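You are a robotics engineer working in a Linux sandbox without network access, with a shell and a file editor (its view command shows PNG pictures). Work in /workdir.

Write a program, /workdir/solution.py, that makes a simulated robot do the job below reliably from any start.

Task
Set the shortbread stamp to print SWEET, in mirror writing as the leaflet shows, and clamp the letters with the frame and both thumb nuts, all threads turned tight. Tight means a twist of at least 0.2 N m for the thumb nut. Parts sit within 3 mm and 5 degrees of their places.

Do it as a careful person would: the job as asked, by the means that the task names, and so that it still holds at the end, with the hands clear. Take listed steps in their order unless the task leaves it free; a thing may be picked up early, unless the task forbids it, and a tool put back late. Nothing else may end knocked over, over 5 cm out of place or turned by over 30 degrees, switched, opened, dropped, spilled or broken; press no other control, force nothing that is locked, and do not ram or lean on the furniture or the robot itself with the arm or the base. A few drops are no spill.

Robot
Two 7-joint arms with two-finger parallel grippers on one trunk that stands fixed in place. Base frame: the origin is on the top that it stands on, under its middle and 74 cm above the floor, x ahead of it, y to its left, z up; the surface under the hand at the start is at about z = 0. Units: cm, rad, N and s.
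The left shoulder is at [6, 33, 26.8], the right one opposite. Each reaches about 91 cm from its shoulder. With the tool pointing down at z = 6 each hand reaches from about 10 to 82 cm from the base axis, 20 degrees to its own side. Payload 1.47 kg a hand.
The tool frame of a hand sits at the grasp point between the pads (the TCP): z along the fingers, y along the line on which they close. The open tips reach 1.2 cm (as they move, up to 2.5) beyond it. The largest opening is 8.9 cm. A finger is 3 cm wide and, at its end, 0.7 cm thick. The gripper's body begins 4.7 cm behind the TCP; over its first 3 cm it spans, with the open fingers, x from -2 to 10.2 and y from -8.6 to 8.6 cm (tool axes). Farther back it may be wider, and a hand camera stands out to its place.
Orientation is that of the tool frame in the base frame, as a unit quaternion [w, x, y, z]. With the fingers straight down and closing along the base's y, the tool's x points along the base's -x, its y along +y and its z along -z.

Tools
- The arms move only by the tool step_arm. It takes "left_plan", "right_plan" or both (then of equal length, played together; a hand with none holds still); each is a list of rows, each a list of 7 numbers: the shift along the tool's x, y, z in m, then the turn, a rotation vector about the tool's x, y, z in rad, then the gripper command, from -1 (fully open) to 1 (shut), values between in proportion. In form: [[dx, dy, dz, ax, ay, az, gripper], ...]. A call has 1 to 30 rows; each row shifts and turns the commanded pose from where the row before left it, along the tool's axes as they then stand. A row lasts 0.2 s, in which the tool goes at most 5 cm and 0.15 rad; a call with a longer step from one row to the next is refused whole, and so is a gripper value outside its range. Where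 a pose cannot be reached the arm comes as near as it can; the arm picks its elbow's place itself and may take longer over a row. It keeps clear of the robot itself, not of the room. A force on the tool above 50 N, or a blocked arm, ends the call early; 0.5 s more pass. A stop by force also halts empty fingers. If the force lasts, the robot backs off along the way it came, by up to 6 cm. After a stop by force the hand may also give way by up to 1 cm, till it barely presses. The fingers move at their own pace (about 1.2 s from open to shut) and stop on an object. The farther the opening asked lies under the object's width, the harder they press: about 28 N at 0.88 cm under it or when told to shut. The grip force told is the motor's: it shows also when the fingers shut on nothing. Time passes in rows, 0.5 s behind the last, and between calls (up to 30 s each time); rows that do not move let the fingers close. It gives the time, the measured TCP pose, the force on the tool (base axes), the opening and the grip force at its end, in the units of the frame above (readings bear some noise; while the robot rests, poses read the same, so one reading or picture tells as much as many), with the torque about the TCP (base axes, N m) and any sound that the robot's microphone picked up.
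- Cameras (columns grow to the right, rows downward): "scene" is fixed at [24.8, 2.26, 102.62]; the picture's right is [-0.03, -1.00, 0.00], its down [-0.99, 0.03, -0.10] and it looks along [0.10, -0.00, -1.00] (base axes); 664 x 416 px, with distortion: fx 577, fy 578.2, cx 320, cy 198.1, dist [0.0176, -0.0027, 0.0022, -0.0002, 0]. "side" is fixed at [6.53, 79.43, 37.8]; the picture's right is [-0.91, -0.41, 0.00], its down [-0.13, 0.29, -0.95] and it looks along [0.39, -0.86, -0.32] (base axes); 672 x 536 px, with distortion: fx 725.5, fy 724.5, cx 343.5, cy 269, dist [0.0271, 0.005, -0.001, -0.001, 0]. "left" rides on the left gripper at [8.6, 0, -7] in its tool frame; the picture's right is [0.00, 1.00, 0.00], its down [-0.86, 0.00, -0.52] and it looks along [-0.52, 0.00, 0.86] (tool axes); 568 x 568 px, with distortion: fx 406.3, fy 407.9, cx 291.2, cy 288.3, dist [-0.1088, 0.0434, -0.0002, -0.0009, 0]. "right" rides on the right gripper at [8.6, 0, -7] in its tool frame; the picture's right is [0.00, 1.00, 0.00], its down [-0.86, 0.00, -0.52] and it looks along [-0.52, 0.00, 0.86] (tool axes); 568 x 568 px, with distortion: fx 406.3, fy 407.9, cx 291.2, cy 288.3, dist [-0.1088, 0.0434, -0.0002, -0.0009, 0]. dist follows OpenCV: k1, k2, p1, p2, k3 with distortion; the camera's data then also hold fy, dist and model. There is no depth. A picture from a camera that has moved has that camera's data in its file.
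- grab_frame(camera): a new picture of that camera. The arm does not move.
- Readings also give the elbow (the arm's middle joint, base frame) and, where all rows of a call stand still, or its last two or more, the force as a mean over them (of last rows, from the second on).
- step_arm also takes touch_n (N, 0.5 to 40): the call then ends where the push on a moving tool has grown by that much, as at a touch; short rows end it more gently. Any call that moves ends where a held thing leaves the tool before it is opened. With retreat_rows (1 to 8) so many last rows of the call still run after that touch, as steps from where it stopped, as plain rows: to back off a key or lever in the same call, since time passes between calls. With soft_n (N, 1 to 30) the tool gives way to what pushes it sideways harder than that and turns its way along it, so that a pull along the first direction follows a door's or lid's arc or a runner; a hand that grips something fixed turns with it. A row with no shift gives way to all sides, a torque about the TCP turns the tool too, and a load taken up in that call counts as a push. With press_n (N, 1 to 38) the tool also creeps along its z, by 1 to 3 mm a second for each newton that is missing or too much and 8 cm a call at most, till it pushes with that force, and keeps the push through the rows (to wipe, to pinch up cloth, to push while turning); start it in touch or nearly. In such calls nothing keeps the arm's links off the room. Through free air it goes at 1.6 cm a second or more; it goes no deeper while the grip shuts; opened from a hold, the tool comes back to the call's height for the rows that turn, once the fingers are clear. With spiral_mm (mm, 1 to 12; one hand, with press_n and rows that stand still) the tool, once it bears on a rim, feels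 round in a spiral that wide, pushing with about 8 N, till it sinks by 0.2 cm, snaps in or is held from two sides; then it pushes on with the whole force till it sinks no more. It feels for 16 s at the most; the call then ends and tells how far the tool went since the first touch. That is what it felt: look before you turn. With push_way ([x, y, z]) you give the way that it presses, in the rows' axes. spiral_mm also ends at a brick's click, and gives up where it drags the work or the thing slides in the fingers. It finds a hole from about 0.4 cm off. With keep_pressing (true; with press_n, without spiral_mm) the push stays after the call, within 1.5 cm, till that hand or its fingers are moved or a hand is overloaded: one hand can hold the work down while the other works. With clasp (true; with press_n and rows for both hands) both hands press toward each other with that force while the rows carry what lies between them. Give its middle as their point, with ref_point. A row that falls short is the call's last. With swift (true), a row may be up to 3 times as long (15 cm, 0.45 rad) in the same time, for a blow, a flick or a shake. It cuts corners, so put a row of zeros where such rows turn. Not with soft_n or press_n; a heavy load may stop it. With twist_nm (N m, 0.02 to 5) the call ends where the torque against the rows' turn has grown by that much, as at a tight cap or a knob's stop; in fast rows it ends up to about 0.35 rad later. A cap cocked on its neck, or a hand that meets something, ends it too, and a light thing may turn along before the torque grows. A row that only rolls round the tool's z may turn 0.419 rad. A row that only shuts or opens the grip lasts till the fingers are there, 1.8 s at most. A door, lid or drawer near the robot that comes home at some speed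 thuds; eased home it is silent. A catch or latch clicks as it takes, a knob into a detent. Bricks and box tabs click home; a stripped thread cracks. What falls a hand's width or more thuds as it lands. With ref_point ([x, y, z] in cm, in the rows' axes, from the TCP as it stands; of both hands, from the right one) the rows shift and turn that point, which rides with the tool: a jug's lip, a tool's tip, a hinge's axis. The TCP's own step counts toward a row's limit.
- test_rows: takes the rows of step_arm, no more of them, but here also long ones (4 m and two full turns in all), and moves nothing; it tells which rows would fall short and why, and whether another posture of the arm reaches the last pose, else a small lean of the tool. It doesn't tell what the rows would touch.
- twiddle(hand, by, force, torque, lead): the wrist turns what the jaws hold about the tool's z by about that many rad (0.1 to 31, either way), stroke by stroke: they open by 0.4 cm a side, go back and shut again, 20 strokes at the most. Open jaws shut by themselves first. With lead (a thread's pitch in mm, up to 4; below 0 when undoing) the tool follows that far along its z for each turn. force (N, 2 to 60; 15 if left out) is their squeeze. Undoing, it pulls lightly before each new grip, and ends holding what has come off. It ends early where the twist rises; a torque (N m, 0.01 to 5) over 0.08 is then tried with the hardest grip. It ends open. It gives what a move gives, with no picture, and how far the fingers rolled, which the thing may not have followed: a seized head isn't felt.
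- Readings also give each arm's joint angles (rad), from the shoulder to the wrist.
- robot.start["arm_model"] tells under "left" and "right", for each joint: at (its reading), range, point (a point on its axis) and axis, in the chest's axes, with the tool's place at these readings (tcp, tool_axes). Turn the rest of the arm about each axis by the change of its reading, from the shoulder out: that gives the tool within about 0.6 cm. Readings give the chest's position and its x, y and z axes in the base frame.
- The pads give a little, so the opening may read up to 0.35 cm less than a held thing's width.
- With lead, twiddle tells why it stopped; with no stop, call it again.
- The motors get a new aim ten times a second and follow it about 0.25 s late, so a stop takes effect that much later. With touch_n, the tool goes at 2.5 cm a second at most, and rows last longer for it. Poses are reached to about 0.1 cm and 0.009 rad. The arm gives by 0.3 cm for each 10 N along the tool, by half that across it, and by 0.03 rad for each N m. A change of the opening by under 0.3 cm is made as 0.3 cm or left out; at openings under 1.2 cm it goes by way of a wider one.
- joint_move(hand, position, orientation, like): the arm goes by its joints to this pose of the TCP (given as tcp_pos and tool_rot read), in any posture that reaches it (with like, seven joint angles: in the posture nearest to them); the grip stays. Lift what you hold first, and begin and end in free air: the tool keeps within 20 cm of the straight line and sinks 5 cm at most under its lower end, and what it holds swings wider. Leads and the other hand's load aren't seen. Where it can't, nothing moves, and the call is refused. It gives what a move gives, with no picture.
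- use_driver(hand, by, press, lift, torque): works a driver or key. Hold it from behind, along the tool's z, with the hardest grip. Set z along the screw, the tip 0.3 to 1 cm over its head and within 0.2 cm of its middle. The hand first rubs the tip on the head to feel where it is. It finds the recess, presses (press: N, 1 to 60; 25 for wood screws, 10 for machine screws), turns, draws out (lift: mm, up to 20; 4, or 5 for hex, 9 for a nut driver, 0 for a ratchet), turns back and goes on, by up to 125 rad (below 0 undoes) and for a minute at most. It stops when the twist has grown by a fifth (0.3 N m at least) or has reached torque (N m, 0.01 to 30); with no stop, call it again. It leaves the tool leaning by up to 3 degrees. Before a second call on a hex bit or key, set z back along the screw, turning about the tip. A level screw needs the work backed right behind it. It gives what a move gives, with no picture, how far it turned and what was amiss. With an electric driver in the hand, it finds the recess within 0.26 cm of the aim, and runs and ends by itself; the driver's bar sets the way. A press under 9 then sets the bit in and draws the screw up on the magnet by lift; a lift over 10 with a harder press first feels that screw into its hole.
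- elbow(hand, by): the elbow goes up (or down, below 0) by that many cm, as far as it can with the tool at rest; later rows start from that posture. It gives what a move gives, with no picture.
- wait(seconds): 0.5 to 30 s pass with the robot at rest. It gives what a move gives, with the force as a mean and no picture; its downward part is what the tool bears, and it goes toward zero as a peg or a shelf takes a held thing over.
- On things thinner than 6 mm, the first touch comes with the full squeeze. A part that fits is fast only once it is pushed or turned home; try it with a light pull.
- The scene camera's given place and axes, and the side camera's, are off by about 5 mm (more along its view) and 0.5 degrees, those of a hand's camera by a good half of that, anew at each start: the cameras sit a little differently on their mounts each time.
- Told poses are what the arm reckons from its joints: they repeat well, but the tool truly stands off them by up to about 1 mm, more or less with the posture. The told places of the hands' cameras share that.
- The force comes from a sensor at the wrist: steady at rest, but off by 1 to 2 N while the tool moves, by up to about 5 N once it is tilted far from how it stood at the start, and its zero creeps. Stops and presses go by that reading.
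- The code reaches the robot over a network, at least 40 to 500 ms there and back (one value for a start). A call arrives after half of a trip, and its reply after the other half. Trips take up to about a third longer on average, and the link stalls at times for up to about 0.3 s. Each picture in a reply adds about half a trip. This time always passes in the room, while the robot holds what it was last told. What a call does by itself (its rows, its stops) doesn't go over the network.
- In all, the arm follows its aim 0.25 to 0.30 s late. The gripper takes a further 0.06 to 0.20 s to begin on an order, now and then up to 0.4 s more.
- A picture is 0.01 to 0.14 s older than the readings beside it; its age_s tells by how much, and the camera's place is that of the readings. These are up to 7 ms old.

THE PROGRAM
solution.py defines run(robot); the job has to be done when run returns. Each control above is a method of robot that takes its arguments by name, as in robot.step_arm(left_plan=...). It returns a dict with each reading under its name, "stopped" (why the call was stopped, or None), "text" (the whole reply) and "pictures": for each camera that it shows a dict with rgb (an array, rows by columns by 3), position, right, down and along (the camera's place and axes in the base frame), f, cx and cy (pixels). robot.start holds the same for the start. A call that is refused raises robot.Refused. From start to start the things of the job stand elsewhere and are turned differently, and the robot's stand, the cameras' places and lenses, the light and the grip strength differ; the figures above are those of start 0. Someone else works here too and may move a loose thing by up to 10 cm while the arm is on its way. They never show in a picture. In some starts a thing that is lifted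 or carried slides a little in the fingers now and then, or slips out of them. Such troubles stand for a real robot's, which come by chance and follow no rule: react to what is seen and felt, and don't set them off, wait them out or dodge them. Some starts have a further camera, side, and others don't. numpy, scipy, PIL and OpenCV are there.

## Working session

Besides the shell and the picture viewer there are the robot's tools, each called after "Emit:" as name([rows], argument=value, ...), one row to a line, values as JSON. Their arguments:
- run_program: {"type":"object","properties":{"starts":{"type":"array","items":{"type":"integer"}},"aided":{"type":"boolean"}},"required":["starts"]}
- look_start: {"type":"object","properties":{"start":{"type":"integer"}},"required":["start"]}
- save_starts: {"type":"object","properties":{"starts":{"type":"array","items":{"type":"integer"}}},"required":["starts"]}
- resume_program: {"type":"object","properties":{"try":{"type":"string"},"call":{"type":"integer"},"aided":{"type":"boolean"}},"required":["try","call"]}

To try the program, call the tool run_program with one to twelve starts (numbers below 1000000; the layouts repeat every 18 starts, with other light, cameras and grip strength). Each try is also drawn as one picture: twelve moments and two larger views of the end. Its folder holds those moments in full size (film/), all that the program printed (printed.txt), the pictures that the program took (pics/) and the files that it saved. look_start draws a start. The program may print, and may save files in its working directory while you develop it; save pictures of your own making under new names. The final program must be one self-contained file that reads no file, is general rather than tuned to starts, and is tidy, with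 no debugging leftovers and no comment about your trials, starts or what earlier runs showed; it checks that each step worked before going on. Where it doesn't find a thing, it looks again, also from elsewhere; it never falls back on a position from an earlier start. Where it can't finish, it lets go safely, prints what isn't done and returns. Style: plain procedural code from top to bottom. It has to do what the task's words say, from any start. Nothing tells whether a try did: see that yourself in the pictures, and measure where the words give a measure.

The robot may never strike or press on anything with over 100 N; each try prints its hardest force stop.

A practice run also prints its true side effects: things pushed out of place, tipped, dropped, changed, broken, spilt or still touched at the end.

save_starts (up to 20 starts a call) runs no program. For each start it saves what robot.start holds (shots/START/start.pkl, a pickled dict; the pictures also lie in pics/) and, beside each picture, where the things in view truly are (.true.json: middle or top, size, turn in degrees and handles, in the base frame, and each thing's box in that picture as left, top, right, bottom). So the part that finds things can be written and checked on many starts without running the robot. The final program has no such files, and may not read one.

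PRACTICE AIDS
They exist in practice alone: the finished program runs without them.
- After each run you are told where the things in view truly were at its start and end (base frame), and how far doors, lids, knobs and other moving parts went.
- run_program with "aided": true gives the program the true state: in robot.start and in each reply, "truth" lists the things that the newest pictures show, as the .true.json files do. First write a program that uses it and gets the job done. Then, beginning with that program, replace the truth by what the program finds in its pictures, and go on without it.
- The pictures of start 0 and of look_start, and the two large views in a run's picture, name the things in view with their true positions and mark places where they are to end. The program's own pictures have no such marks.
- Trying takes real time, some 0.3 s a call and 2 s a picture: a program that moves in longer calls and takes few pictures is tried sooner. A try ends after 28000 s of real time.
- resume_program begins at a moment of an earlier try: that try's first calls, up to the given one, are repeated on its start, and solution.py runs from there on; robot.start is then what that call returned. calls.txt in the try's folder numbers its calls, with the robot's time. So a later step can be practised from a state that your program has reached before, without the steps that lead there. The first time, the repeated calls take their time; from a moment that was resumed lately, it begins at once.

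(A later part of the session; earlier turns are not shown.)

```bash
cd /workdir; cat src/p3_motion.py
```

```text
# ------------------------------------------------------- reach and clearance

# The hand behind its fingers as balls (x, y, z, radius) in the tool frame.
HAND_BALLS = np.array([(0, -3, -7.3, 3.0), (0, 3, -7.3, 3.0), (0, -2, -11, 3.8), (0, 2, -11, 3.8),
                       (0, 0, -15, 4.7), (0, 0, -19, 5.5), (0, 0, -25, 5.5), (9.4, 0, -8.4, 2.4),
                       (6, 0, -11, 1.2), (-4.4, -1.2, -10.2, 2.5), (-4.4, 1.2, -10.2, 2.5)])
CUBE_EDGES = np.array([[*np.roll((share, a, b), roll), 1.0] for share in np.linspace(-1, 1, 9)
                       for a in (-1, 1) for b in (-1, 1) for roll in range(3)]).T
TABLE = np.array([box(300, 300, (-50, 0))])
TRUNK = box((-40, 8), 45, (-50, 100))


def hand_down(x, y, z, yaw, pitch=0.0):
    """A tool pose with the fingers down; at yaw 0 the camera is on the robot's side.

    A positive pitch swings the fingers toward the camera's side.
    """
    return shift(x, y, z) @ turn(z=yaw) @ FINGERS_DOWN @ turn(y=pitch)


def arm_chain(hand, joints):
    """The tool's pose and each joint's point and axis at these joint angles."""
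    model, chain = NOW["arms"][hand], NOW["chest"]
    points, axes = [], []
    for point, axis, angle in zip(model["point"], model["axis"], joints - np.array(model["at"])):
        points.append(carry(chain, point))
        axes.append(chain[:3, :3] @ axis)
        link = turn(*np.multiply(axis, angle))
        link[:3, 3] = point - link[:3, :3] @ point
        chain = chain @ link
    tool = shift(*model["tcp"])
    tool[:3, :3] = np.transpose(model["tool_axes"])
    return chain @ tool, np.array(points), np.array(axes)


def shoulder(hand):
    return carry(NOW["chest"], NOW["arms"][hand]["point"][0])


def posture(hand, goal):
    """Joint angles, elbow up, that put the tool at a pose; None if it is out of easy reach."""
    limits = np.array(NOW["arms"][hand]["range"]) + (0.08, -0.08)
    out = goal[:3, 3] - shoulder(hand)
    joints = np.array([np.arctan2(out[1], out[0]) * NOW["arms"][hand]["axis"][0][2],
                       0, 0, 2.2, 0, 0.94, 0])
    tool, _, axes = arm_chain(hand, joints)
    joints[6] = wrap(heading(goal) - heading(tool)) * np.sign(axes[6, 2])
    for _ in range(25):
        tool, points, axes = arm_chain(hand, joints)
        error = np.r_[(goal - tool)[:3, 3] / 30, tool[:3, :3] @ offset(tool, goal)[3:]]
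        if length(error) < 1e-3:
            easy = joints[3] > 0.7 and joints[5] > 0.25 and limits[6, 0] < joints[6] < limits[6, 1]
            return joints if easy else None
        jacobian = np.vstack([np.cross(axes, tool[:3, 3] - points).T / 30, axes.T])
        jacobian[:, 2] = 0
        step = jacobian.T @ np.linalg.solve(jacobian @ jacobian.T + 1e-4 * np.eye(6), error)
        joints += step / max(1, np.abs(step).max() / 0.4)
        joints = np.r_[np.clip(joints, *limits.T)[:6], wrap(joints[6])]
    return None


def solid_boxes(thing):
    """A thing's boxes in the base frame, with a tile's letter as one box."""
    boxes = BOXES[thing["kind"]]
    if thing["kind"] in STROKES:
        boxes = np.array([*boxes[:2], box(0.6, 0.7, (BODY_TOP, TILE_HALF))])
    return thing["pose"] @ boxes


def edge_points(boxes):
    return (boxes @ CUBE_EDGES)[:, :3].transpose(0, 2, 1).reshape(-1, 3)


def space_between(boxes, things):
    """The least distance between some boxes and any of these things, up to 6 cm."""
    points = edge_points(boxes)
    least = 6.0
    for thing in things:
        others = solid_boxes(thing)
        near = distances(others, points).min()
        if near < 6:
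            least = min(least, near, distances(boxes, edge_points(others)).min())
    return least


def furniture():
    """The boxes of what stands high behind the board."""
    return NOW["board"] @ np.vstack([LEAFLET, WALL])


def ground():
    return np.vstack([TABLE, NOW["board"] @ BOXES["board"]])


def rest_of_robot(hand):
    """The boxes that an arm leaves to the trunk and to the other arm."""
    x, y, _ = shoulder(OTHER[hand])
    return np.array([TRUNK, shift(x, y) @ box(15, 15, 100),
                     shift(0, y + 35 * np.sign(y)) @ box(45, 30, 100)])


def arm_space(hand, joints, leeway=0.0):
    """How far the arm and the hand's body stay from everything, less what is wanted.

    leeway is how far they may reach into the margin around the rest of the robot.
    """
    tool, points, _ = arm_chain(hand, joints)
    forearm = np.linspace(points[5], points[3], 6)
    centres = np.vstack([carry(tool, HAND_BALLS[:, :3]), forearm])
    radii = np.r_[HAND_BALLS[:, 3], np.full(len(forearm), 6.5)]
    low = np.vstack([ground()] + [solid_boxes(thing) for thing in NOW["things"]])
    return min((distances(low, centres) - radii).min() - 0.7,
               (distances(furniture(), centres) - radii).min() - 1.0,
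               (distances(rest_of_robot(hand), centres) - radii)[:len(HAND_BALLS) + 1].min() + leeway)


def finger_space(tool, gap, but=()):
    """How far the fingers stay from all things but some; the ground may come very near."""
    boxes = tool @ finger_boxes(gap)
    points = edge_points(boxes)
    beside = np.vstack([points + (0.2 * np.cos(a), 0.2 * np.sin(a), 0) for a in angles(4)])
    if distances(ground(), beside[beside[:, 2] < points[:, 2].min() + 2.5]).min() < 0.1:
        return -1.0
    return min(space_between(boxes, all_but(*but)), distances(furniture(), points).min() - 0.5)


def feasible(hand, tool):
    """Whether a hand can take a pose, and has not just failed to get to one like it."""
    misses = [offset(tool, barred) for barred in NOW["barred"][hand]]
    if any(length(miss[:3]) < 3 and length(miss[3:]) < 0.15 for miss in misses):
        return False
    joints = posture(hand, tool)
    return joints is not None and arm_space(hand, joints, min(NOW["failures"], 4)) > 0


def all_but(*some):
    return [thing for thing in NOW["things"] if not any(thing is one for one in some)]


def name_of(kind):
    return f"{kind} tile" if kind in STROKES else kind


def things_of(kind):
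    return [thing for thing in NOW["things"] if thing["kind"] == kind]


# -------------------------------------------------------------------- moving

WIDEST = 8.88
BODY_ROWS = 25  # the gripper's body may show in so many rows at the foot of a picture


def reading(hand, name):
    return np.array(NOW["reply"][f"{hand}_{name}"])


def tool_pose(hand):
    w, x, y, z = reading(hand, "tool_rot")
    pose = shift(*reading(hand, "tcp_pos"))
    pose[:3, :3] = Rotation.from_quat((x, y, z, w)).as_matrix()
    return pose


def settle():
    NOW["reply"] = NOW["robot"].wait(seconds=0.5)


def check_load(hand):
    """Raise a setback if what the hand held has left its fingers."""
    held = NOW["held"][hand]
    if held and ("left the tool" in NOW["reply"]["text"]
                 or reading(hand, "finger_gap") < held["width"] - 0.6):
        NOW["held"][hand] = None
        NOW["aim"][hand] = tool_pose(hand)
        raise Setback(f"the {name_of(held['kind'])} slipped out of the fingers")


def play(hand, steps, **options):
    """Run rows, each given as the six numbers of a nudge. Tells whether they ran to their end."""
    order = 1 - 2 * NOW["gap"][hand] / WIDEST
    rows = [[*np.multiply(step, (0.01, 0.01, 0.01, 1, 1, 1)).tolist(), float(order)] for step in steps]
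    NOW["reply"] = NOW["robot"].step_arm(**{f"{hand}_plan": rows}, **options)
    NOW["aim"][hand] = tool_pose(hand)
    check_load(hand)
    return not NOW["reply"]["stopped"] and "out of reach" not in NOW["reply"]["text"]


def glide(hand, goal, stride=1.5, **options):
    """Move the tool straight to a pose, stride cm a row. Tells whether it got there."""
    start = NOW["aim"][hand]
    way = offset(start, goal)
    count = int(max(1, np.ceil(length(way[:3]) / stride), np.ceil(length(way[3:]) / 0.12)))
    path = [start @ nudge(way * index / count) for index in range(count + 1)]
    steps = [offset(here, there) for here, there in zip(path, path[1:])]
    for first in range(0, count, 30):
        if not play(hand, steps[first:first + 30], **options):
            return False
    NOW["aim"][hand] = goal
    return True


def grip(hand, gap):
    """Open or shut the fingers; gives the opening that they came to."""
    if gap != NOW["gap"][hand]:
        NOW["gap"][hand] = gap
        glide(hand, NOW["aim"][hand])
    return float(reading(hand, "finger_gap"))


def upward(tool):
    """The way out from between things: up, but in the plane of the fingers."""
    way = (0, 0, 1) - tool[2, 1] * tool[:3, 1]
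    return way / length(way)


def raised(tool, by):
    return shift(*by * upward(tool)) @ tool


def load_boxes(hand, tool):
    """The boxes of the fingers and of what they hold, with the tool at a pose."""
    boxes = finger_boxes(max(NOW["gap"][hand], float(reading(hand, "finger_gap"))))
    held = NOW["held"][hand]
    return tool @ (boxes if held is None else np.vstack([boxes, solid_boxes(held)]))


def swing(hand, goal, joints):
    """Go to a pose by the joints. Tells whether the arm got there."""
    x, y, z, w = Rotation.from_matrix(goal[:3, :3]).as_quat().tolist()
    try:
        NOW["reply"] = NOW["robot"].joint_move(hand=hand, position=goal[:3, 3].tolist(),
                                               orientation=[w, x, y, z], like=joints.tolist())
    except NOW["robot"].Refused:
        return False
    check_load(hand)
    miss = offset(goal, tool_pose(hand))
    there = length(miss[:3]) < 0.3 and length(miss[3:]) < 0.02
    NOW["aim"][hand] = goal if there else tool_pose(hand)
    return there


def swing_is_clear(hand, first, last):
    """Whether arm, fingers and load pass over everything between two postures."""
    low = np.vstack([ground()] + [solid_boxes(thing) for thing in NOW["things"]])
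    spaces = []
    for joints in np.linspace(first, last, 3 + int(np.abs(last - first).max() / 0.12)):
        points = edge_points(load_boxes(hand, arm_chain(hand, joints)[0]))
        if distances(low, points).min() < 0.9 or points[:, 2].min() < 5.5:
            return False
        spaces.append(min(arm_space(hand, joints, 5), distances(furniture(), points).min() - 1.0))
    return spaces[-1] > 0 and min(spaces) > min(spaces[0], spaces[-1], 1.5) - 0.3


def way_out(hand, tool, level, drawn_back):
    """Two poses: one that lifts fingers and load to a level, and one that may draw back from the leaflet."""
    lifted = raised(tool, max(0, level - corners(load_boxes(hand, tool))[..., 2].min()))
    back = drawn_back * max(0, 3 + carry(inverse(NOW["board"]), lifted[:3, 3])[1])
    return [lifted, shift(*-back * NOW["board"][:3, 1]) @ lifted]


def follow(hand, poses, **options):
    """Glide through some poses. Tells whether the tool got to the last."""
    return all(np.allclose(NOW["aim"][hand], pose, atol=0.004) or glide(hand, pose, **options)
               for pose in poses)


def cross_over(hand, goal):
    """Bring the tool up and, by the joints, across to above a pose. Tells whether it got there."""
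    start = NOW["aim"][hand]
    for level, drawn_back in ((6.5, False), (8, False), (7, True), (10, False), (13, False),
                              (13, True), (17, False), (22, True), (28, False)):
        leaving, coming = (way_out(hand, end, level, drawn_back) for end in (start, goal))
        first, last, above = (posture(hand, pose) for pose in (leaving[-1], coming[-1], coming[0]))
        if last is None or above is None or not (first is None or swing_is_clear(hand, first, last)):
            continue
        # The arm picks its elbow's place itself, so the swing is checked again from how it stands.
        if (follow(hand, leaving) and swing_is_clear(hand, reading(hand, "joint angles"), last)
                and any(swing(hand, coming[-1], last) for _ in range(2))):
            return follow(hand, coming[:1])
    return False


def travel(hand, goal):
    """Bring the tool to a pose: up, across and down."""
    start = NOW["aim"][hand]
    near = length((goal - start)[:2, 3]) < 2.5 and length(offset(start, goal)[3:]) < 0.3
    detour = hand_down(32, 0.3 * shoulder(hand)[1], 22, 0)
    above = near or cross_over(hand, goal) or (cross_over(hand, detour) and cross_over(hand, goal))
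    if not (above and follow(hand, [goal], touch_n=8)):
        NOW["barred"][hand].append(goal)
        raise Setback(f"the {hand} hand finds no free way")


def park(hand):
    """Put a hand out of the other's way, beside its own shoulder."""
    x, y, _ = shoulder(hand)
    travel(hand, hand_down(x + 20, y + 19 * np.sign(y), 28, 1.2 * np.sign(y), 0.3))


def refine_mount(hand, picture):
    """Learn from a picture of the open fingers how the camera sits, unless that is well known."""
    if NOW["mount fit"][hand] < 0.93 and NOW["gap"][hand] == WIDEST:
        mount, share = calibrate(picture, NOW["told mount"][hand], float(reading(hand, "finger_gap")))
        if share > NOW["mount fit"][hand]:
            NOW["mount"][hand], NOW["mount fit"][hand] = mount, share


def hand_view(hand, picture):
    """The view of a hand's picture; the picture's axes tell the tool's turn most finely."""
    tool = told_pose(picture) @ inverse(NOW["told mount"][hand])
    tool[:3, 3] = reading(hand, "tcp_pos")
    view = make_view(picture, tool @ NOW["mount"][hand], NOW["cast"][hand])
    view["tool"] = tool
    view["free"] = 1 - covered(view, tool @ finger_boxes(float(reading(hand, "finger_gap"))), 2)
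    view["free"][-BODY_ROWS:] = 0
    return view


def look(hand):
    """A view from a hand's camera, taken at rest."""
    settle()
    check_load(hand)
    picture = NOW["robot"].grab_frame(camera=hand)["pictures"][hand]
    refine_mount(hand, picture)
    return hand_view(hand, picture)
```

```bash
cd /workdir; cat src/p4_finding.py
```

```text
# ------------------------------------------------------------------- finding

MAP_STEP = 0.25
MAP = np.stack(np.meshgrid(np.arange(0, 85, MAP_STEP), np.arange(-85, 85, MAP_STEP)), axis=-1)


def edge_map(views, images, z):
    """The direction of edges at height z as seen from above, as doubled angles."""
    total, count = np.zeros(MAP.shape, np.float32), np.full(MAP.shape[:2], 0.01, np.float32)
    for view, image in zip(views, images):
        pixels = project(view, np.dstack([MAP, np.full(count.shape, z)]))
        seen = cv2.erode(read(view["free"], pixels), np.ones((5, 5)))
        flat = np.atleast_3d(read(cv2.GaussianBlur(image, (0, 0), 0.8), pixels))
        dy, dx = np.gradient(flat, axis=(0, 1))
        doubled = np.dstack([(dy * dy - dx * dx).sum(axis=2), -2 * (dx * dy).sum(axis=2)])
        total += doubled * (seen / (length(doubled) + 0.015))[..., None]
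        count += seen
    return total / count[..., None]


def likely_places(field, edges, z, count):
    """The level poses at which these edges match an edge map best."""
    middle = int(length(edges[:, :2]).max() / MAP_STEP) + 4
    field = np.pad(field, ((middle, middle), (middle, middle), (0, 0)))
    matches = []
    for yaw in np.arange(-np.pi, 0, 2 / middle):
        turned = turn(z=yaw)
        columns, rows = np.int32(np.round(carry(turned, edges[:, :3])[:, :2] / MAP_STEP)).T + middle
        x, y, _ = carry(turned, edges[:, 3:6]).T
        pattern = np.zeros((2 * middle + 1, 2 * middle + 1, 2), np.float32)
        pattern[rows, columns] = np.c_[x * x - y * y, 2 * x * y]
        match = cv2.matchTemplate(field, cv2.GaussianBlur(pattern, (0, 0), 0.8), cv2.TM_CCORR)
        _, best, _, (column, row) = cv2.minMaxLoc(match)
        matches.append((best, shift(*MAP[row, column], z) @ turned))
    places = []
    for _, pose in sorted(matches, key=lambda match: -match[0]):
        if len(places) < count and all(length((pose - other)[:2, 3]) > 0.6 for other in places):
            places.append(pose)
    return places


def find_board(views):
    """Find the teal board; the leaflet stands at its far edge."""
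    field = edge_map(views, [view["masks"]["teal"] for view in views], BOARD_TOP)
    pose = likely_places(field, EDGES["board"], BOARD_TOP, 1)[0]
    inside = carry(pose, rim(32, 7, 0, 1.0)[:, :3])
    teal = np.max([read(view["masks"]["teal"], project(view, inside)) for view in views], axis=0)
    if teal.mean() < 0.5:
        raise Setback("the work board is not to be seen")
    NOW["board"] = fit_edges(views, EDGES["board"], (), pose,
                             (0.5, 0.5, 1e-3, 1e-5, 1e-5, 0.02), (6, 4, 4))[0]


def without_leaflet(view):
    """The same view, but for the leaflet's drawings of all the parts."""
    return dict(view, free=view["free"] * (1 - covered(view, NOW["board"] @ DRAWINGS, 0)))


def seated():
    return [thing for thing in NOW["things"] if "seat" in thing]


def shape_of(kind):
    """Edges and boxes of a thing; the block's include those of all that is seated on it."""
    parts = seated() if kind == "block" else []
    edges, boxes = EDGES[kind], BOXES[kind]
    for part in parts:
        if part["kind"] == "frame":
            edges = np.vstack([edges[edges[:, 2] > 0], moved_edges(part["seat"], EDGES["frame"])])
        elif part["kind"] in STROKES:
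            in_pocket = (np.abs(edges[:, :2] - part["seat"][:2, 3]) < (0.9, 1.3)).all(axis=1)
            edges = np.vstack([edges[~in_pocket], moved_edges(part["seat"], rim(0.78, 0.88, BODY_TOP, 0.4))])
        boxes = np.vstack([boxes, solid_boxes(dict(part, pose=part["seat"]))])
    return edges, boxes


def set_pose(thing, pose):
    """Note a thing's pose; what is seated on the block goes along with it."""
    thing["pose"] = pose
    if thing["kind"] == "block":
        for part in seated():
            part["pose"] = pose @ part["seat"]


def fit_plate(views, kind, pose, blockers=()):
    """Fit the block or the frame from a rough pose. It counts as level unless a slant fits much better."""
    edges, boxes = shape_of(kind)
    starts = [(levelled(pose), 1e-4)]
    starts += [(pose @ turn(x, y), 0.1) for x, y in ((0, 0), (0.3, 0), (-0.3, 0), (0, 0.15), (0, -0.15))]
    fits = [fit_edges(views, edges, boxes, start, (0.5, 0.5, 0.5, slant, slant, 0.1),
                      (7, 5, 4, 3, 3, 2, 2), blockers) for start, slant in starts]
    return fits[np.argmax(np.multiply([fit[2] for fit in fits], (1.12, 1.03, 1, 1, 1, 1)))]


def find_plate(views, kind):
    """Search the views for the block or the frame. Gives its pose, or None."""
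    views = [without_leaflet(view) for view in views]
    images = [np.log(view["rgb"] + 15) for view in views]
    edges = shape_of(kind)[0]
    best, most = None, 0.5 * len(edges)
    for z in (3.2, 2.4) if kind == "block" else (2.5, 1.0, 4.5):
        for pose in likely_places(edge_map(views, images, z), edges, z, 3):
            points = carry(pose, edges[:, :3])
            view = max(views, key=lambda view: read(view["free"], project(view, points)).mean()
                       - 0.01 * length((view["pose"] - pose)[:3, 3]))
            pose, _, good = fit_plate([view], kind, pose)
            if good > most and colour_share(view, kind, pose) > 0.5:
                best, most = pose, good
        if most > 0.75 * len(edges):
            break
    return best


def colour_share(view, kind, pose):
    """How much of a plate's top shows its own colour: the frame is grey, the bare block wooden."""
    framed = kind == "frame" or any(part["kind"] == "frame" for part in seated())
    pixels = project(view, carry(pose, rim(9.0, 1.75, 0, 0.5)[:, :3]))
    grey, wood = (read(view["masks"][name], pixels) for name in ("grey", "wood"))
    own, rival = (grey, wood) if framed else (wood, grey)
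    free = read(view["free"], pixels)
    return (((own > 0.3) & (own > rival - 0.3)) * free).sum() / (free.sum() + 1)


def floor_under(points):
    """The height of the table or the board under each point."""
    on_board = (np.abs(carry(inverse(NOW["board"]), points)[..., :2]) < (33, 8)).all(axis=-1)
    return on_board * BOARD_TOP


def floors_near(*points):
    """The heights of what a small thing near one of these points may rest on."""
    floors = set()
    for point in points:
        sunken = [block["pose"][2, 3] - POCKET_DEPTH for block in things_of("block")
                  if over(block, point, -1.0)]
        floors.update(sunken or floor_under(point + ring(1.5, 0, 8)[:, :3]))
        floors.update(plate["pose"][2, 3] for plate in things_of("block") + things_of("frame")
                      if over(plate, point, 1.0))
    return sorted(floors)


def nearest(things, point):
    return min(things, key=lambda thing: length(thing["pose"][:3, 3] - point))


def clashes(thing):
    """Whether a tile or nut would be where another one is known to be."""
    return any(length((other["pose"] - thing["pose"])[:3, 3]) < 1.2
               for other in NOW["things"] if other["kind"] in COLOUR)


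def small_things():
    return [thing for thing in NOW["things"] if thing["kind"] in COLOUR and "seat" not in thing]


def in_plain_view(view, point, but=None):
    """Whether a small thing at this point would be seen whole."""
    points = point + ring(1.9, 0, 12)[:, :3] @ view["pose"][:3, :3].T
    if read(view["free"], project(view, points)).min() < 0.99:
        return False
    return not any(hidden(solid_boxes(other), view["pose"][:3, 3], point[None] + (0, 0, 0.6))[0]
                   for other in all_but(but) + in_hands())


def still_there(view, thing):
    """Whether a view shows the thing's colour at its place."""
    patch = cut_out(view, COLOUR[thing["kind"]], thing["pose"][:3, 3], ())
    body = draw(patch, thing["kind"], thing["pose"])[..., :3].sum(axis=2) * patch["counts"]
    return (body * patch["mask"]).sum() >= 0.4 * body.sum()


def unexplained(view, known):
    """Colour and middle pixel of the patches that no known thing accounts for, largest first."""
    scale = view["focal"][0] / view["pose"][2, 3]
    open_to = view["free"]
    for thing in known:
        if thing["kind"] in COLOUR:
            open_to = open_to * (1 - covered(view, solid_boxes(thing), int(0.25 * scale)))
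    patches = []
    for colour in sorted(set(COLOUR.values())):
        mask = cv2.morphologyEx(np.uint8(view["masks"][colour] * open_to > 0.6), cv2.MORPH_CLOSE,
                                np.ones((int(0.3 * scale) + 1,) * 2))
        _, _, stats, middles = cv2.connectedComponentsWithStats(mask)
        patches += [(area, colour, tuple(middle)) for area, middle
                    in zip(stats[1:, cv2.CC_STAT_AREA] / scale ** 2, middles[1:]) if 1.3 < area < 30]
    return [patch[1:] for patch in sorted(patches, reverse=True)[:15]]


def in_hands():
    return [dict(held, pose=tool_pose(hand) @ held["pose"])
            for hand, held in NOW["held"].items() if held]


def notice(view):
    """Forget the tiles and nuts that have gone from a view and take note of new ones."""
    view = without_leaflet(view)
    for thing in small_things():
        if in_plain_view(view, thing["pose"][:3, 3], thing) and not still_there(view, thing):
            NOW["things"] = all_but(thing)
    held = in_hands()
    for colour, pixel in unexplained(view, NOW["things"] + held):
        floors = floors_near(at_height(view, pixel, 2.0))
        point = at_height(view, pixel, floors[-1] + 1.0)
        if point[0] > 10 and in_plain_view(view, point):
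            thing = identify([view], colour, point, floors, NOW["things"] + held)
            if doubt(thing) < 0.5 and not clashes(thing):
                NOW["things"].append(thing)


def hands_for(point):
    """Both hands, the nearer one first."""
    return sorted(HANDS, key=lambda hand: length((shoulder(hand) - point)[:2]))


def look_at(point, distance, sides=(0,)):
    """Views from above a point, one for each sideways shift; none if no hand gets there."""
    swivel = 0.5 * np.sin(2.4 * NOW["setbacks"])
    yaws = (0, 0.4, -0.4, 0.8, -0.8, 1.6, -1.6)
    for pitch, hand, yaw in itertools.product((0.4, 0.0), hands_for(point), yaws):
        tools = [hand_down(*point, yaw + swivel, pitch)
                 @ shift(0.39 * distance - 8.6, side, 7 - 0.92 * distance) for side in sides]
        if all(feasible(hand, tool) and finger_space(tool, WIDEST) > 0.7 for tool in tools):
            park(OTHER[hand])
            grip(hand, WIDEST)
            views = []
            for tool in tools:
                travel(hand, tool)
                views.append(look(hand))
            return views
    return []


def survey():
    """Look over the top and find the board and all the loose parts afresh."""
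    rows = (41, 20, 62) if NOW["look wide"] else (41,)
    aside = 8 * np.sin(1.7 * NOW["setbacks"])
    views = [view for y in (46, 23, 0, -23, -46) for x in rows
             for view in look_at(np.array([x, y + aside, 0]), 40)]
    if not views:
        raise Setback("no hand gets over the top")
    if not NOW["board found"]:
        find_board(views)
        NOW["board found"] = True
    NOW["things"] = things_of("block") + seated() if seated() else []
    pose = None if things_of("frame") else find_plate(views, "frame")
    if pose is not None:
        frame = {"kind": "frame", "pose": pose}
        # Only the block can hold the frame level at that height.
        if (len(seated()) == len(WORD) and lean(pose) < 0.03
                and come_to_rest("block", pose @ inverse(FRAME_SEAT)) is not None):
            frame["seat"] = FRAME_SEAT
        NOW["things"].append(frame)
    pose = find_plate(views, "block")
    if pose is not None:
        if not seated():
            NOW["things"].append({"kind": "block"})
        set_pose(things_of("block")[0],
                 max((pose, pose @ turn(z=np.pi)), key=lambda twin: letters_seen(views, twin)))
    for view in views:
        notice(view)


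def letters_seen(views, pose):
    """How much of the seated tiles' colours shows where they would be with the block at a pose."""
    return sum(read(view["masks"][COLOUR[part["kind"]]],
                    project(view, carry(pose @ part["seat"], rim(0.6, 0.7, 0.9, 0.3)[:, :3]))).sum()
               for view in views for part in seated() if part["kind"] in STROKES)


def come_to_rest(kind, pose):
    """The pose of resting on the table or the board that a measured pose comes close to, if any."""
    for rest in RESTS if kind in STROKES else RESTS[:1]:
        between = pose @ inverse(rest)
        level = resting(kind, levelled(between) @ rest)
        if lean(between) < 0.17 and abs(level[2, 3] - pose[2, 3]) < 0.4:
            return level
    return None


def resting(kind, pose):
    """The same pose, set down on the table or the board."""
    rounding = 0.04 if kind in STROKES else 0.0
    return shift(z=floor_under(pose[:3, 3]) + rounding - underside(kind, pose)) @ pose


def in_front_of(thing):
    """The boxes of all that may hide a thing, drawn a little large."""
    others = all_but(thing, *(seated() if thing["kind"] == "block" else ())) + in_hands()
    return [part @ np.diag([1.1, 1.1, 1.1, 1] if other["kind"] in COLOUR else np.ones(4))
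            for other in others for part in solid_boxes(other)]


def track(views, plate):
    """Follow a small move of the block or the frame over its support. Tells whether it is seen."""
    edges, boxes = shape_of(plate["kind"])
    starts = [(0, 0)] + list(itertools.product((-0.8, -0.4, 0, 0.4, 0.8), repeat=2))
    fits = [fit_edges(views, edges, boxes, plate["pose"] @ shift(*start), (0.3, 0.3, 0.02, 1e-4, 1e-4, 0.04),
                      (10, 6, 4, 2, 2) if index else (5, 3, 2, 2), in_front_of(plate))
            for index, start in enumerate(starts)]
    pose, share, good = max(fits, key=lambda fit: fit[1] * fit[2] * (1.1 if fit is fits[0] else 1))
    if share < 0.5 or good < 25:
        return False
    set_pose(plate, pose)
    return True


def inspect_plate(plate):
    """Look closely, from two sides, at the block or the frame."""
    views = look_at(plate["pose"][:3, 3], 27, (-5, 5))
    if views:
        pose, share, good = fit_plate(views, plate["kind"], plate["pose"], in_front_of(plate))
        if share > 0.5 and good > 120:
            set_pose(plate, pose)
            return views
    raise Setback(f"the {plate['kind']} is not where it was")


def make_out(views, colour, pixel, earlier):
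    """The tile or nut that the first of some close views shows at a pixel."""
    floors = floors_near(at_height(views[0], pixel, 1.5), at_height(views[0], pixel, 4.5))
    points = [at_height(views[0], pixel, floor + 1.0) for floor in floors]
    point = max(points, key=lambda point: sum(
        read(view["masks"][colour], project(view, point + ring(0.9, 0, 12)[:, :3])).sum() for view in views))
    hints = [thing for thing in earlier if length((thing["pose"][:3, 3] - point)[:2]) < 1.3]
    thing = identify(views, colour, point, floors, NOW["things"], hints)
    if thing["kind"] == "nut":
        slack, level = (0.2, 0.2, 0.2, 0.15, 0.15, 1e-5), shift(*thing["pose"][:3, 3])
        finer, share, _ = max((fit_edges(views, EDGES["nut"], BOXES["nut"], pose, slack, (6, 4, 3, 2, 2))
                               for pose in (thing["pose"], level)), key=lambda fit: fit[2])
        thing["pose"] = finer if share > 0.5 and lean(thing["pose"]) < 0.9 else thing["pose"]
    level = come_to_rest(thing["kind"], thing["pose"])
    thing["level"] = level is not None
    if thing["level"]:
        patches = [cut_out(view, colour, level[:3, 3], NOW["things"]) for view in views]
        thing["pose"] = fit_colour(patches, thing["kind"], level, ON_THE_LEVEL)
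    if thing["kind"] == "nut":
        thing["pose"] = thing["pose"] @ turn(z=heading(NOW["board"]) - heading(thing["pose"]))
    return thing


def inspect(point):
    """Look closely, from two sides, around a point. Notes the tiles and nuts there afresh and gives them."""
    views = [without_leaflet(view) for view in look_at(point, 19, (-6, 6))]
    for block in things_of("block"):
        if views and over(block, point, 1.0) and not track(views, block):
            raise Setback("the block is not where it was")
    earlier = [thing for thing in small_things() if length((thing["pose"][:3, 3] - point)[:2]) < 5.5]
    NOW["things"] = all_but(*earlier)
    earlier += [{"kind": kind, "pose": block["pose"] @ seat @ shift(z=0.5)}
                for block in things_of("block") for kind, seat in STEPS if kind == "nut"]
    found = []
    for order in (views, views[::-1]) if views else ():
        for colour, pixel in unexplained(order[0], NOW["things"]):
            near = length((at_height(order[0], pixel, point[2]) - point)[:2]) < 7
            if near and not any(covered(order[0], solid_boxes(thing), 0)[int(pixel[1]), int(pixel[0])]
                                for thing in found if COLOUR[thing["kind"]] == colour):
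                thing = make_out(order, colour, pixel, earlier)
                if doubt(thing) < 0.5 and not clashes(thing):
                    found.append(thing)
                    NOW["things"].append(thing)
    for view in views:
        notice(view)
    return found


def find(kind, near):
    """The loose part of a kind that lies nearest to a point, after a close look at it."""
    for _ in range(5):
        loose = [thing for thing in things_of(kind) if "seat" not in thing]
        alike = [thing for thing in small_things()
                 if COLOUR[thing["kind"]] == COLOUR.get(kind) and "level" not in thing]
        if not loose + alike:
            break
        thing = nearest(loose or alike, near)
        if kind not in COLOUR:
            inspect_plate(thing)
            return thing
        found = [one for one in inspect(thing["pose"][:3, 3]) if one["kind"] == kind]
        if found:
            return nearest(found, near)
    NOW["look wide"] = True
    raise Setback(f"no {name_of(kind)} is to be seen")
```

```bash
cd /workdir; cat src/p5_handling.py
```

```text
# ------------------------------------------------------ taking and putting down
# A grasp is a dict: the thing's kind, its pose in the tool frame and its width.

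OPENING = 1.0   # how much wider than a thing the fingers open
SQUEEZE = 1.0   # how much narrower they are told to shut
HOVER = 3.5     # the height of the last look before going down
NUT_WIDTH = 2.55
BODY_WIDTH = 1.8


def straight_grasp(kind, width, x, depth, twist=0.0):
    """From straight above, with the thing's origin at x and the tips that deep under it."""
    pose = shift(x, 0, finger_reach(width) - depth) @ FINGERS_DOWN @ turn(z=twist)
    return {"kind": kind, "pose": pose, "width": width}


def mounting_grasps(kind):
    """The grasps with which a part can be put on the block.

    A tile is held off the fingers' middle, so that they miss its seated neighbour.
    """
    if kind == "frame":
        return [straight_grasp(kind, 4.4, x, depth) for x in (0, 2, -2, 3, -3) for depth in (0.65, 0.36)]
    if kind == "nut":
        return [straight_grasp(kind, NUT_WIDTH, 0, 0.3)]
    return [straight_grasp(kind, BODY_WIDTH, x, 0.15) for x in (-0.8, 0.8)]


def twins(kind):
    """The turns about its own axis after which a part looks the same."""
    count = {"nut": 12, "S": 2, "frame": 2, "block": 2}.get(kind, 1)
    return [turn(z=angle) for angle in angles(count)]


def best_first(options):
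    """Pairs of merit and choice, sorted, less those that are ruled out."""
    return sorted((option for option in options if option[0] > -np.inf), key=lambda option: -option[0])


def tool_for(pose, grasp):
    return pose @ inverse(grasp["pose"])


def room_for(thing, pose, grasp):
    """The fingers' distance from all else as they come down and shut, with the thing at a pose."""
    tool = tool_for(pose, grasp)
    shut = space_between(tool @ finger_boxes(grasp["width"]), all_but(thing)) + 0.15
    return min(shut, *(finger_space(raised(tool, up), grasp["width"] + OPENING, [thing]) for up in (0, 1.5)))


def reaches(hand, tool):
    return feasible(hand, tool) and feasible(hand, raised(tool, HOVER + 2))


def letting_go(pose, grasp):
    """The tool pose for letting go of a thing so that it comes to rest at this pose.

    A hand that would have to lean far sets it on its edge, from where it tips into place.
    """
    tool = tool_for(pose, grasp)
    pitch = np.arctan2(tool[2, 0], -tool[2, 2])
    tool = tool @ turn(y=-np.sign(pitch) * np.clip(abs(pitch) - 0.7, 0, 0.3))
    tipped = tool @ grasp["pose"]
    sink = underside(grasp["kind"], tipped) - underside(grasp["kind"], pose)
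    return shift(*(pose - tipped)[:2, 3], -sink) @ tool


def drop_of(grasp, rest):
    """How far a thing held so has to fall into a way of resting; infinite if it must not."""
    kind = grasp["kind"]
    tool = letting_go(shift(z=-underside(kind, rest)) @ rest, grasp)
    drop = max(0, 0.15 - corners(tool @ finger_boxes(grasp["width"]))[..., 2].min(),
               0.9 - (carry(tool, HAND_BALLS[:, :3])[:, 2] - HAND_BALLS[:, 3]).min())
    return drop if abs(tool[2, 1]) < 0.3 and drop < (1.5 if kind == "nut" else 0.5) else np.inf


def pinches(kind):
    """The ways to pinch a tile or a nut.

    Each is a turn that sets y from finger to finger, the width, and the face's span along z.
    """
    if kind == "nut":
        return [(turn(z=angle), NUT_WIDTH, (-0.5, 0.5)) for angle in angles(12)]
    ways = [(np.eye(4), BODY_WIDTH, (-0.5, 1.0)), (turn(z=np.pi / 2), 1.6, (-0.5, 1.0)),
            (np.eye(4), 2.4, (-1.3, -0.7)), (turn(x=np.pi / 2), 2.7, (-0.6, 0.6))]
    return [(across @ turn(z=angle), width, span) for across, width, span in ways for angle in angles(2)]


def slanted_grasps(kind, lying, pinch, pitch):
    """The grasps of a tile or nut with one pinch and one pitch of the hand, each with its merit."""
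    across, width, span = pinch
    pose = lying @ across
    half, aside = (0.3, 0.8) if kind == "nut" else (0.7, 1.2)
    face = np.array(list(itertools.product(np.linspace(-half, half, 7), [0], np.linspace(*span, 7))))
    foot = np.array(list(itertools.product(np.linspace(-0.8, 0.8, 9), [0], (FOOT_TOP, -TILE_HALF))))
    middle = shift(*carry(pose, face.mean(axis=0)))
    middle[:3, 1:3] = np.c_[pose[:3, 1], -upward(pose)]
    middle[:3, 0] = np.cross(middle[:3, 1], middle[:3, 2])
    tip, floor, options = finger_reach(width), underside(kind, lying), []
    awkward = 0.2 * abs(pitch) + 0.5 * (kind != "nut" and width > BODY_WIDTH)
    for x, depth in itertools.product(np.linspace(-aside, aside, 13), np.linspace(-0.2, 0.7, 10)):
        tool = middle @ turn(y=pitch) @ shift(x, 0, depth - tip)
        on_pad, by_pad = (carry(inverse(tool) @ pose, points) for points in (face, foot))
        contact = ((np.abs(on_pad[:, 0]) < 1.5) & (on_pad[:, 2] < tip - 0.1)).mean()
        on_foot = ((np.abs(by_pad[:, 0]) < 1.7) & (by_pad[:, 2] < tip + 0.1)).any()
        lowest = carry(tool, [(-1.6, 0, tip), (1.6, 0, tip)])[:, 2].min()
        if contact > 0.2 and not (on_foot and width == BODY_WIDTH) and lowest > floor + 0.08:
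            grasp = {"kind": kind, "pose": inverse(tool) @ lying, "width": width}
            options.append((min(contact, 0.65) - 0.06 * abs(x) - awkward, grasp))
    return options


def any_grasps(thing, pose, rest):
    """From each direction, the best grasp that brings a thing from a pose to a way of resting."""
    kind = thing["kind"]
    if kind in COLOUR:
        groups = [slanted_grasps(kind, pose, pinch, pitch) for pinch in pinches(kind)
                  if abs((pose @ pinch[0])[2, 1]) < 0.5 and abs((rest @ pinch[0])[2, 1]) < 0.3
                  for pitch in (0, 0.4, -0.2, -0.38, -0.55)]
    else:
        width, depths = (5.0, (1.7, 1.1)) if kind == "block" else (4.4, (0.8, 0.36))
        groups = [[(0.3 * depth - 0.08 * abs(x), straight_grasp(kind, width, x, depth, twist))
                   for depth in depths] for x in (0, 1.5, -1.5, 3, -3, 4.5, -4.5) for twist in (0, np.pi)]
    least = max(0.12 - 0.06 * NOW["failures"], -0.2)
    best = []
    for group in groups:
        group = best_first((merit - 0.4 * drop_of(grasp, rest), grasp) for merit, grasp in group)
        group = group[::1 + len(group) // 15]
        rooms = [room_for(thing, pose, grasp) for _, grasp in group]
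        best += best_first((merit + min(room, 0.45) - 0.3 * abs(tool_for(pose, grasp)[2, 1]), grasp)
                           for (merit, grasp), room in zip(group, rooms) if room > least)[:1]
    return [grasp for _, grasp in best_first(best)]


def firm_under(kind, pose):
    """Whether a thing at this pose would lie well on the board or well off it."""
    half = (2.5, 2.5) if kind in COLOUR else (9.0, 1.8)
    return np.ptp(floor_under(carry(pose, rim(*half, 0, 0.8)[:, :3]))) == 0


def free_spots(thing):
    """Level poses on the board and in front of it with room for a thing, the handiest first."""
    kind, rated = thing["kind"], []
    middle = carry(NOW["board"], (0, -3, 0)) * (1, 0.7, 1)
    for x, y in itertools.product(range(-28, 29, 2), (1, -1, -3, -5, -12, -14, -16, -18)):
        pose = resting(kind, NOW["board"] @ shift(x, y))
        if pose[0, 3] < 25 or not firm_under(kind, pose):
            continue
        boxes = solid_boxes({"kind": kind, "pose": pose})
        room = min(space_between(boxes, all_but(thing)),
                   distances(NOW["board"] @ BOXES["board"][1:], edge_points(boxes)).min() + 1)
        way = length(pose[:3, 3] - middle) + 0.6 * length((pose - thing["pose"])[:3, 3])
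        if room > 1.5:
            rated.append((way - 6 * min(room, 4.5), pose))
    spots = []
    for _, pose in sorted(rated, key=lambda option: option[0]):
        if all(length((pose - other)[:2, 3]) > 3 for other in spots):
            spots.append(pose)
    return spots[:20]


def landing(hand, thing, grasp, rest, spots, suits=None):
    """A pose at which a hand can put down what it holds so, in this way of resting; or None."""
    kind, drop = thing["kind"], drop_of(grasp, rest)
    if drop == np.inf:
        return None
    for spot in spots:
        yaws = angles(12 if kind in COLOUR else 2)
        poses = [resting(kind, spot @ turn(z=yaw) @ rest) for yaw in yaws]
        for pose in sorted(poses, key=lambda pose: -tool_for(pose, grasp)[1, 1]):
            tool = shift(z=drop) @ letting_go(pose, grasp)
            if (reaches(hand, tool) and room_for(thing, tool @ grasp["pose"], grasp) > 0.4
                    and (suits is None or suits(pose))):
                return pose
    return None


def hover_over(hand, thing, grasp):
    park(OTHER[hand])
    grip(hand, grasp["width"] + OPENING)
    travel(hand, raised(tool_for(thing["pose"], grasp), HOVER))


def sight(hand, thing):
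    """Take a last look at a thing from just above it and correct its place."""
    view, kind = look(hand), thing["kind"]
    if kind not in COLOUR:
        there = track([view], thing)
    else:
        patch = cut_out(view, COLOUR[kind], thing["pose"][:3, 3], all_but(thing))
        ways = ON_THE_LEVEL[:2] if kind == "nut" else ON_THE_LEVEL
        pose = fit_colour([patch], kind, thing["pose"], ways)
        if lean(pose) < 0.02:
            slack = (0.1, 0.1, 1e-3, 1e-5, 1e-5, 1e-5 if kind == "nut" else 0.03)
            finer, share, _ = fit_edges([view], EDGES[kind], BOXES[kind], pose, slack, (4, 3, 2, 2))
            pose = finer if share > 0.55 else pose
        there = still_there(view, thing) and length((pose - thing["pose"])[:3, 3]) < 0.6
        thing["pose"] = pose
    if not there:
        raise Setback(f"the {name_of(kind)} has moved")


def reach_round(hand, tool):
    """Lower the open fingers to a pose, feeling for anything in their way."""
    glide(hand, raised(tool, HOVER - 0.7), touch_n=4)
    if not glide(hand, tool, 0.25, touch_n=3) and length((tool_pose(hand) - tool)[:3, 3]) > 0.25:
        raise Setback("the fingers met something on their way down")


def take(hand, thing, grasp):
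    hover_over(hand, thing, grasp)
    sight(hand, thing)
    tool = tool_for(thing["pose"], grasp)
    reach_round(hand, tool)
    if abs(grip(hand, grasp["width"] - SQUEEZE) - grasp["width"] + 0.05) > 0.25:
        raise Setback(f"the fingers did not shut on the {name_of(thing['kind'])} as they should")
    x, _, z = offset(tool_pose(hand), tool)[:3]
    NOW["held"][hand] = dict(grasp, pose=shift(x, 0, z) @ grasp["pose"])
    NOW["things"] = all_but(thing)
    glide(hand, raised(NOW["aim"][hand], HOVER), 0.7)


def check_hold(hand, view):
    """See how the held thing sits in the fingers now. Gives how far it has slid and swung."""
    held = NOW["held"][hand]
    kind, tool = held["kind"], view["tool"]
    pivot, own_axes = shift(*held["pose"][:3, 3]), held["pose"][:3, :3] ** 2
    slack = np.r_[(0.05, 0.02, 0.15) @ own_axes, (0.005, 0.03, 0.008) @ own_axes]
    rated = [(0.4, np.zeros(6))]
    for z, angle in itertools.product(np.linspace(-0.3, 0.75, 8), (-0.16, 0, 0.16)):
        pose = tool @ shift(z=z) @ pivot @ turn(y=angle) @ inverse(pivot) @ held["pose"]
        pose, share, _ = fit_edges([view], EDGES[kind], BOXES[kind], pose,
                                   slack * (1 if kind in STROKES else 2), (6, 4, 3, 2, 2))
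        slid = offset(tool @ held["pose"], pose)
        rated.append((share - 0.1 * length(slid[:3]) - 0.8 * length(slid[3:]), slid))
    slid = max(rated, key=lambda option: option[0])[1]
    held["pose"] = held["pose"] @ nudge(slid)
    return length(slid[:3]), length(slid[3:])


def release(hand, pose):
    """Open the fingers, rise clear and note that the thing now lies at this pose."""
    held, NOW["held"][hand] = NOW["held"][hand], None
    NOW["things"].append({"kind": held["kind"], "pose": pose})
    grip(hand, held["width"] + OPENING)
    glide(hand, raised(NOW["aim"][hand], HOVER), 0.7)


def put_down(hand, pose):
    """Set what a hand holds down at a pose, after a look whether the place is still free."""
    held = NOW["held"][hand]
    planned = letting_go(pose, held)
    travel(hand, shift(z=HOVER + 1.5) @ planned)
    view = look(hand)
    check_hold(hand, view)
    notice(view)
    if space_between(solid_boxes(dict(held, pose=pose)), NOW["things"]) < 0.5:
        raise Setback("the free spot is taken")
    tool = letting_go(pose, held)
    if not feasible(hand, shift(z=0.3) @ tool):
        tool = planned
    clear = max(0.6, 0.5 + floor_under(pose[:3, 3]) - corners(load_boxes(hand, tool))[..., 2].min())
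    if not glide(hand, shift(z=clear) @ tool, 0.4, touch_n=3):
        if (tool_pose(hand) - tool)[2, 3] > clear + 0.4:
            raise Setback("something is in the way on the free spot")
    else:
        glide(hand, shift(z=-0.6) @ tool, 0.1, touch_n=2.5)
    release(hand, pose)


def way_to_rest(thing, pose, rest, spots, suits=None):
    """A hand, a grasp and a landing that bring a thing from a pose to a way of resting; or None."""
    grasps = [(hand, grasp) for grasp in any_grasps(thing, pose, rest) for hand in hands_for(pose[:3, 3])
              if reaches(hand, tool_for(pose, grasp))]
    for hand, grasp in grasps[:24]:
        goal = landing(hand, thing, grasp, rest, spots, suits)
        if goal is not None:
            return hand, grasp, goal
    return None


def relay(thing, suits=None):
    """Put a thing on a free spot: upright and to suit, else upright, else ready to be stood up."""
    pose, spots, upright = thing["pose"], free_spots(thing), RESTS[0]
    way = way_to_rest(thing, pose, upright, spots, suits) or way_to_rest(thing, pose, upright, spots)
    for rest in RESTS[1:5] if thing["kind"] in COLOUR else ():
        way = way or way_to_rest(thing, pose, rest, spots[:4],
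                                 lambda lying: way_to_rest(thing, lying, upright, spots))
    if way is None:
        raise Setback(f"the fingers cannot get at the {name_of(thing['kind'])}")
    hand, grasp, goal = way
    take(hand, thing, grasp)
    put_down(hand, goal)


def put_aside(hand):
    """Put what a hand holds on a free spot."""
    thing = in_hands()[0]
    spots = free_spots(thing)[NOW["failures"] // 2:]
    for rest in RESTS:
        pose = landing(hand, thing, NOW["held"][hand], rest, spots)
        if pose is not None:
            put_down(hand, pose)
            return
    raise Setback(f"there is no room to put the {name_of(thing['kind'])} down")
```

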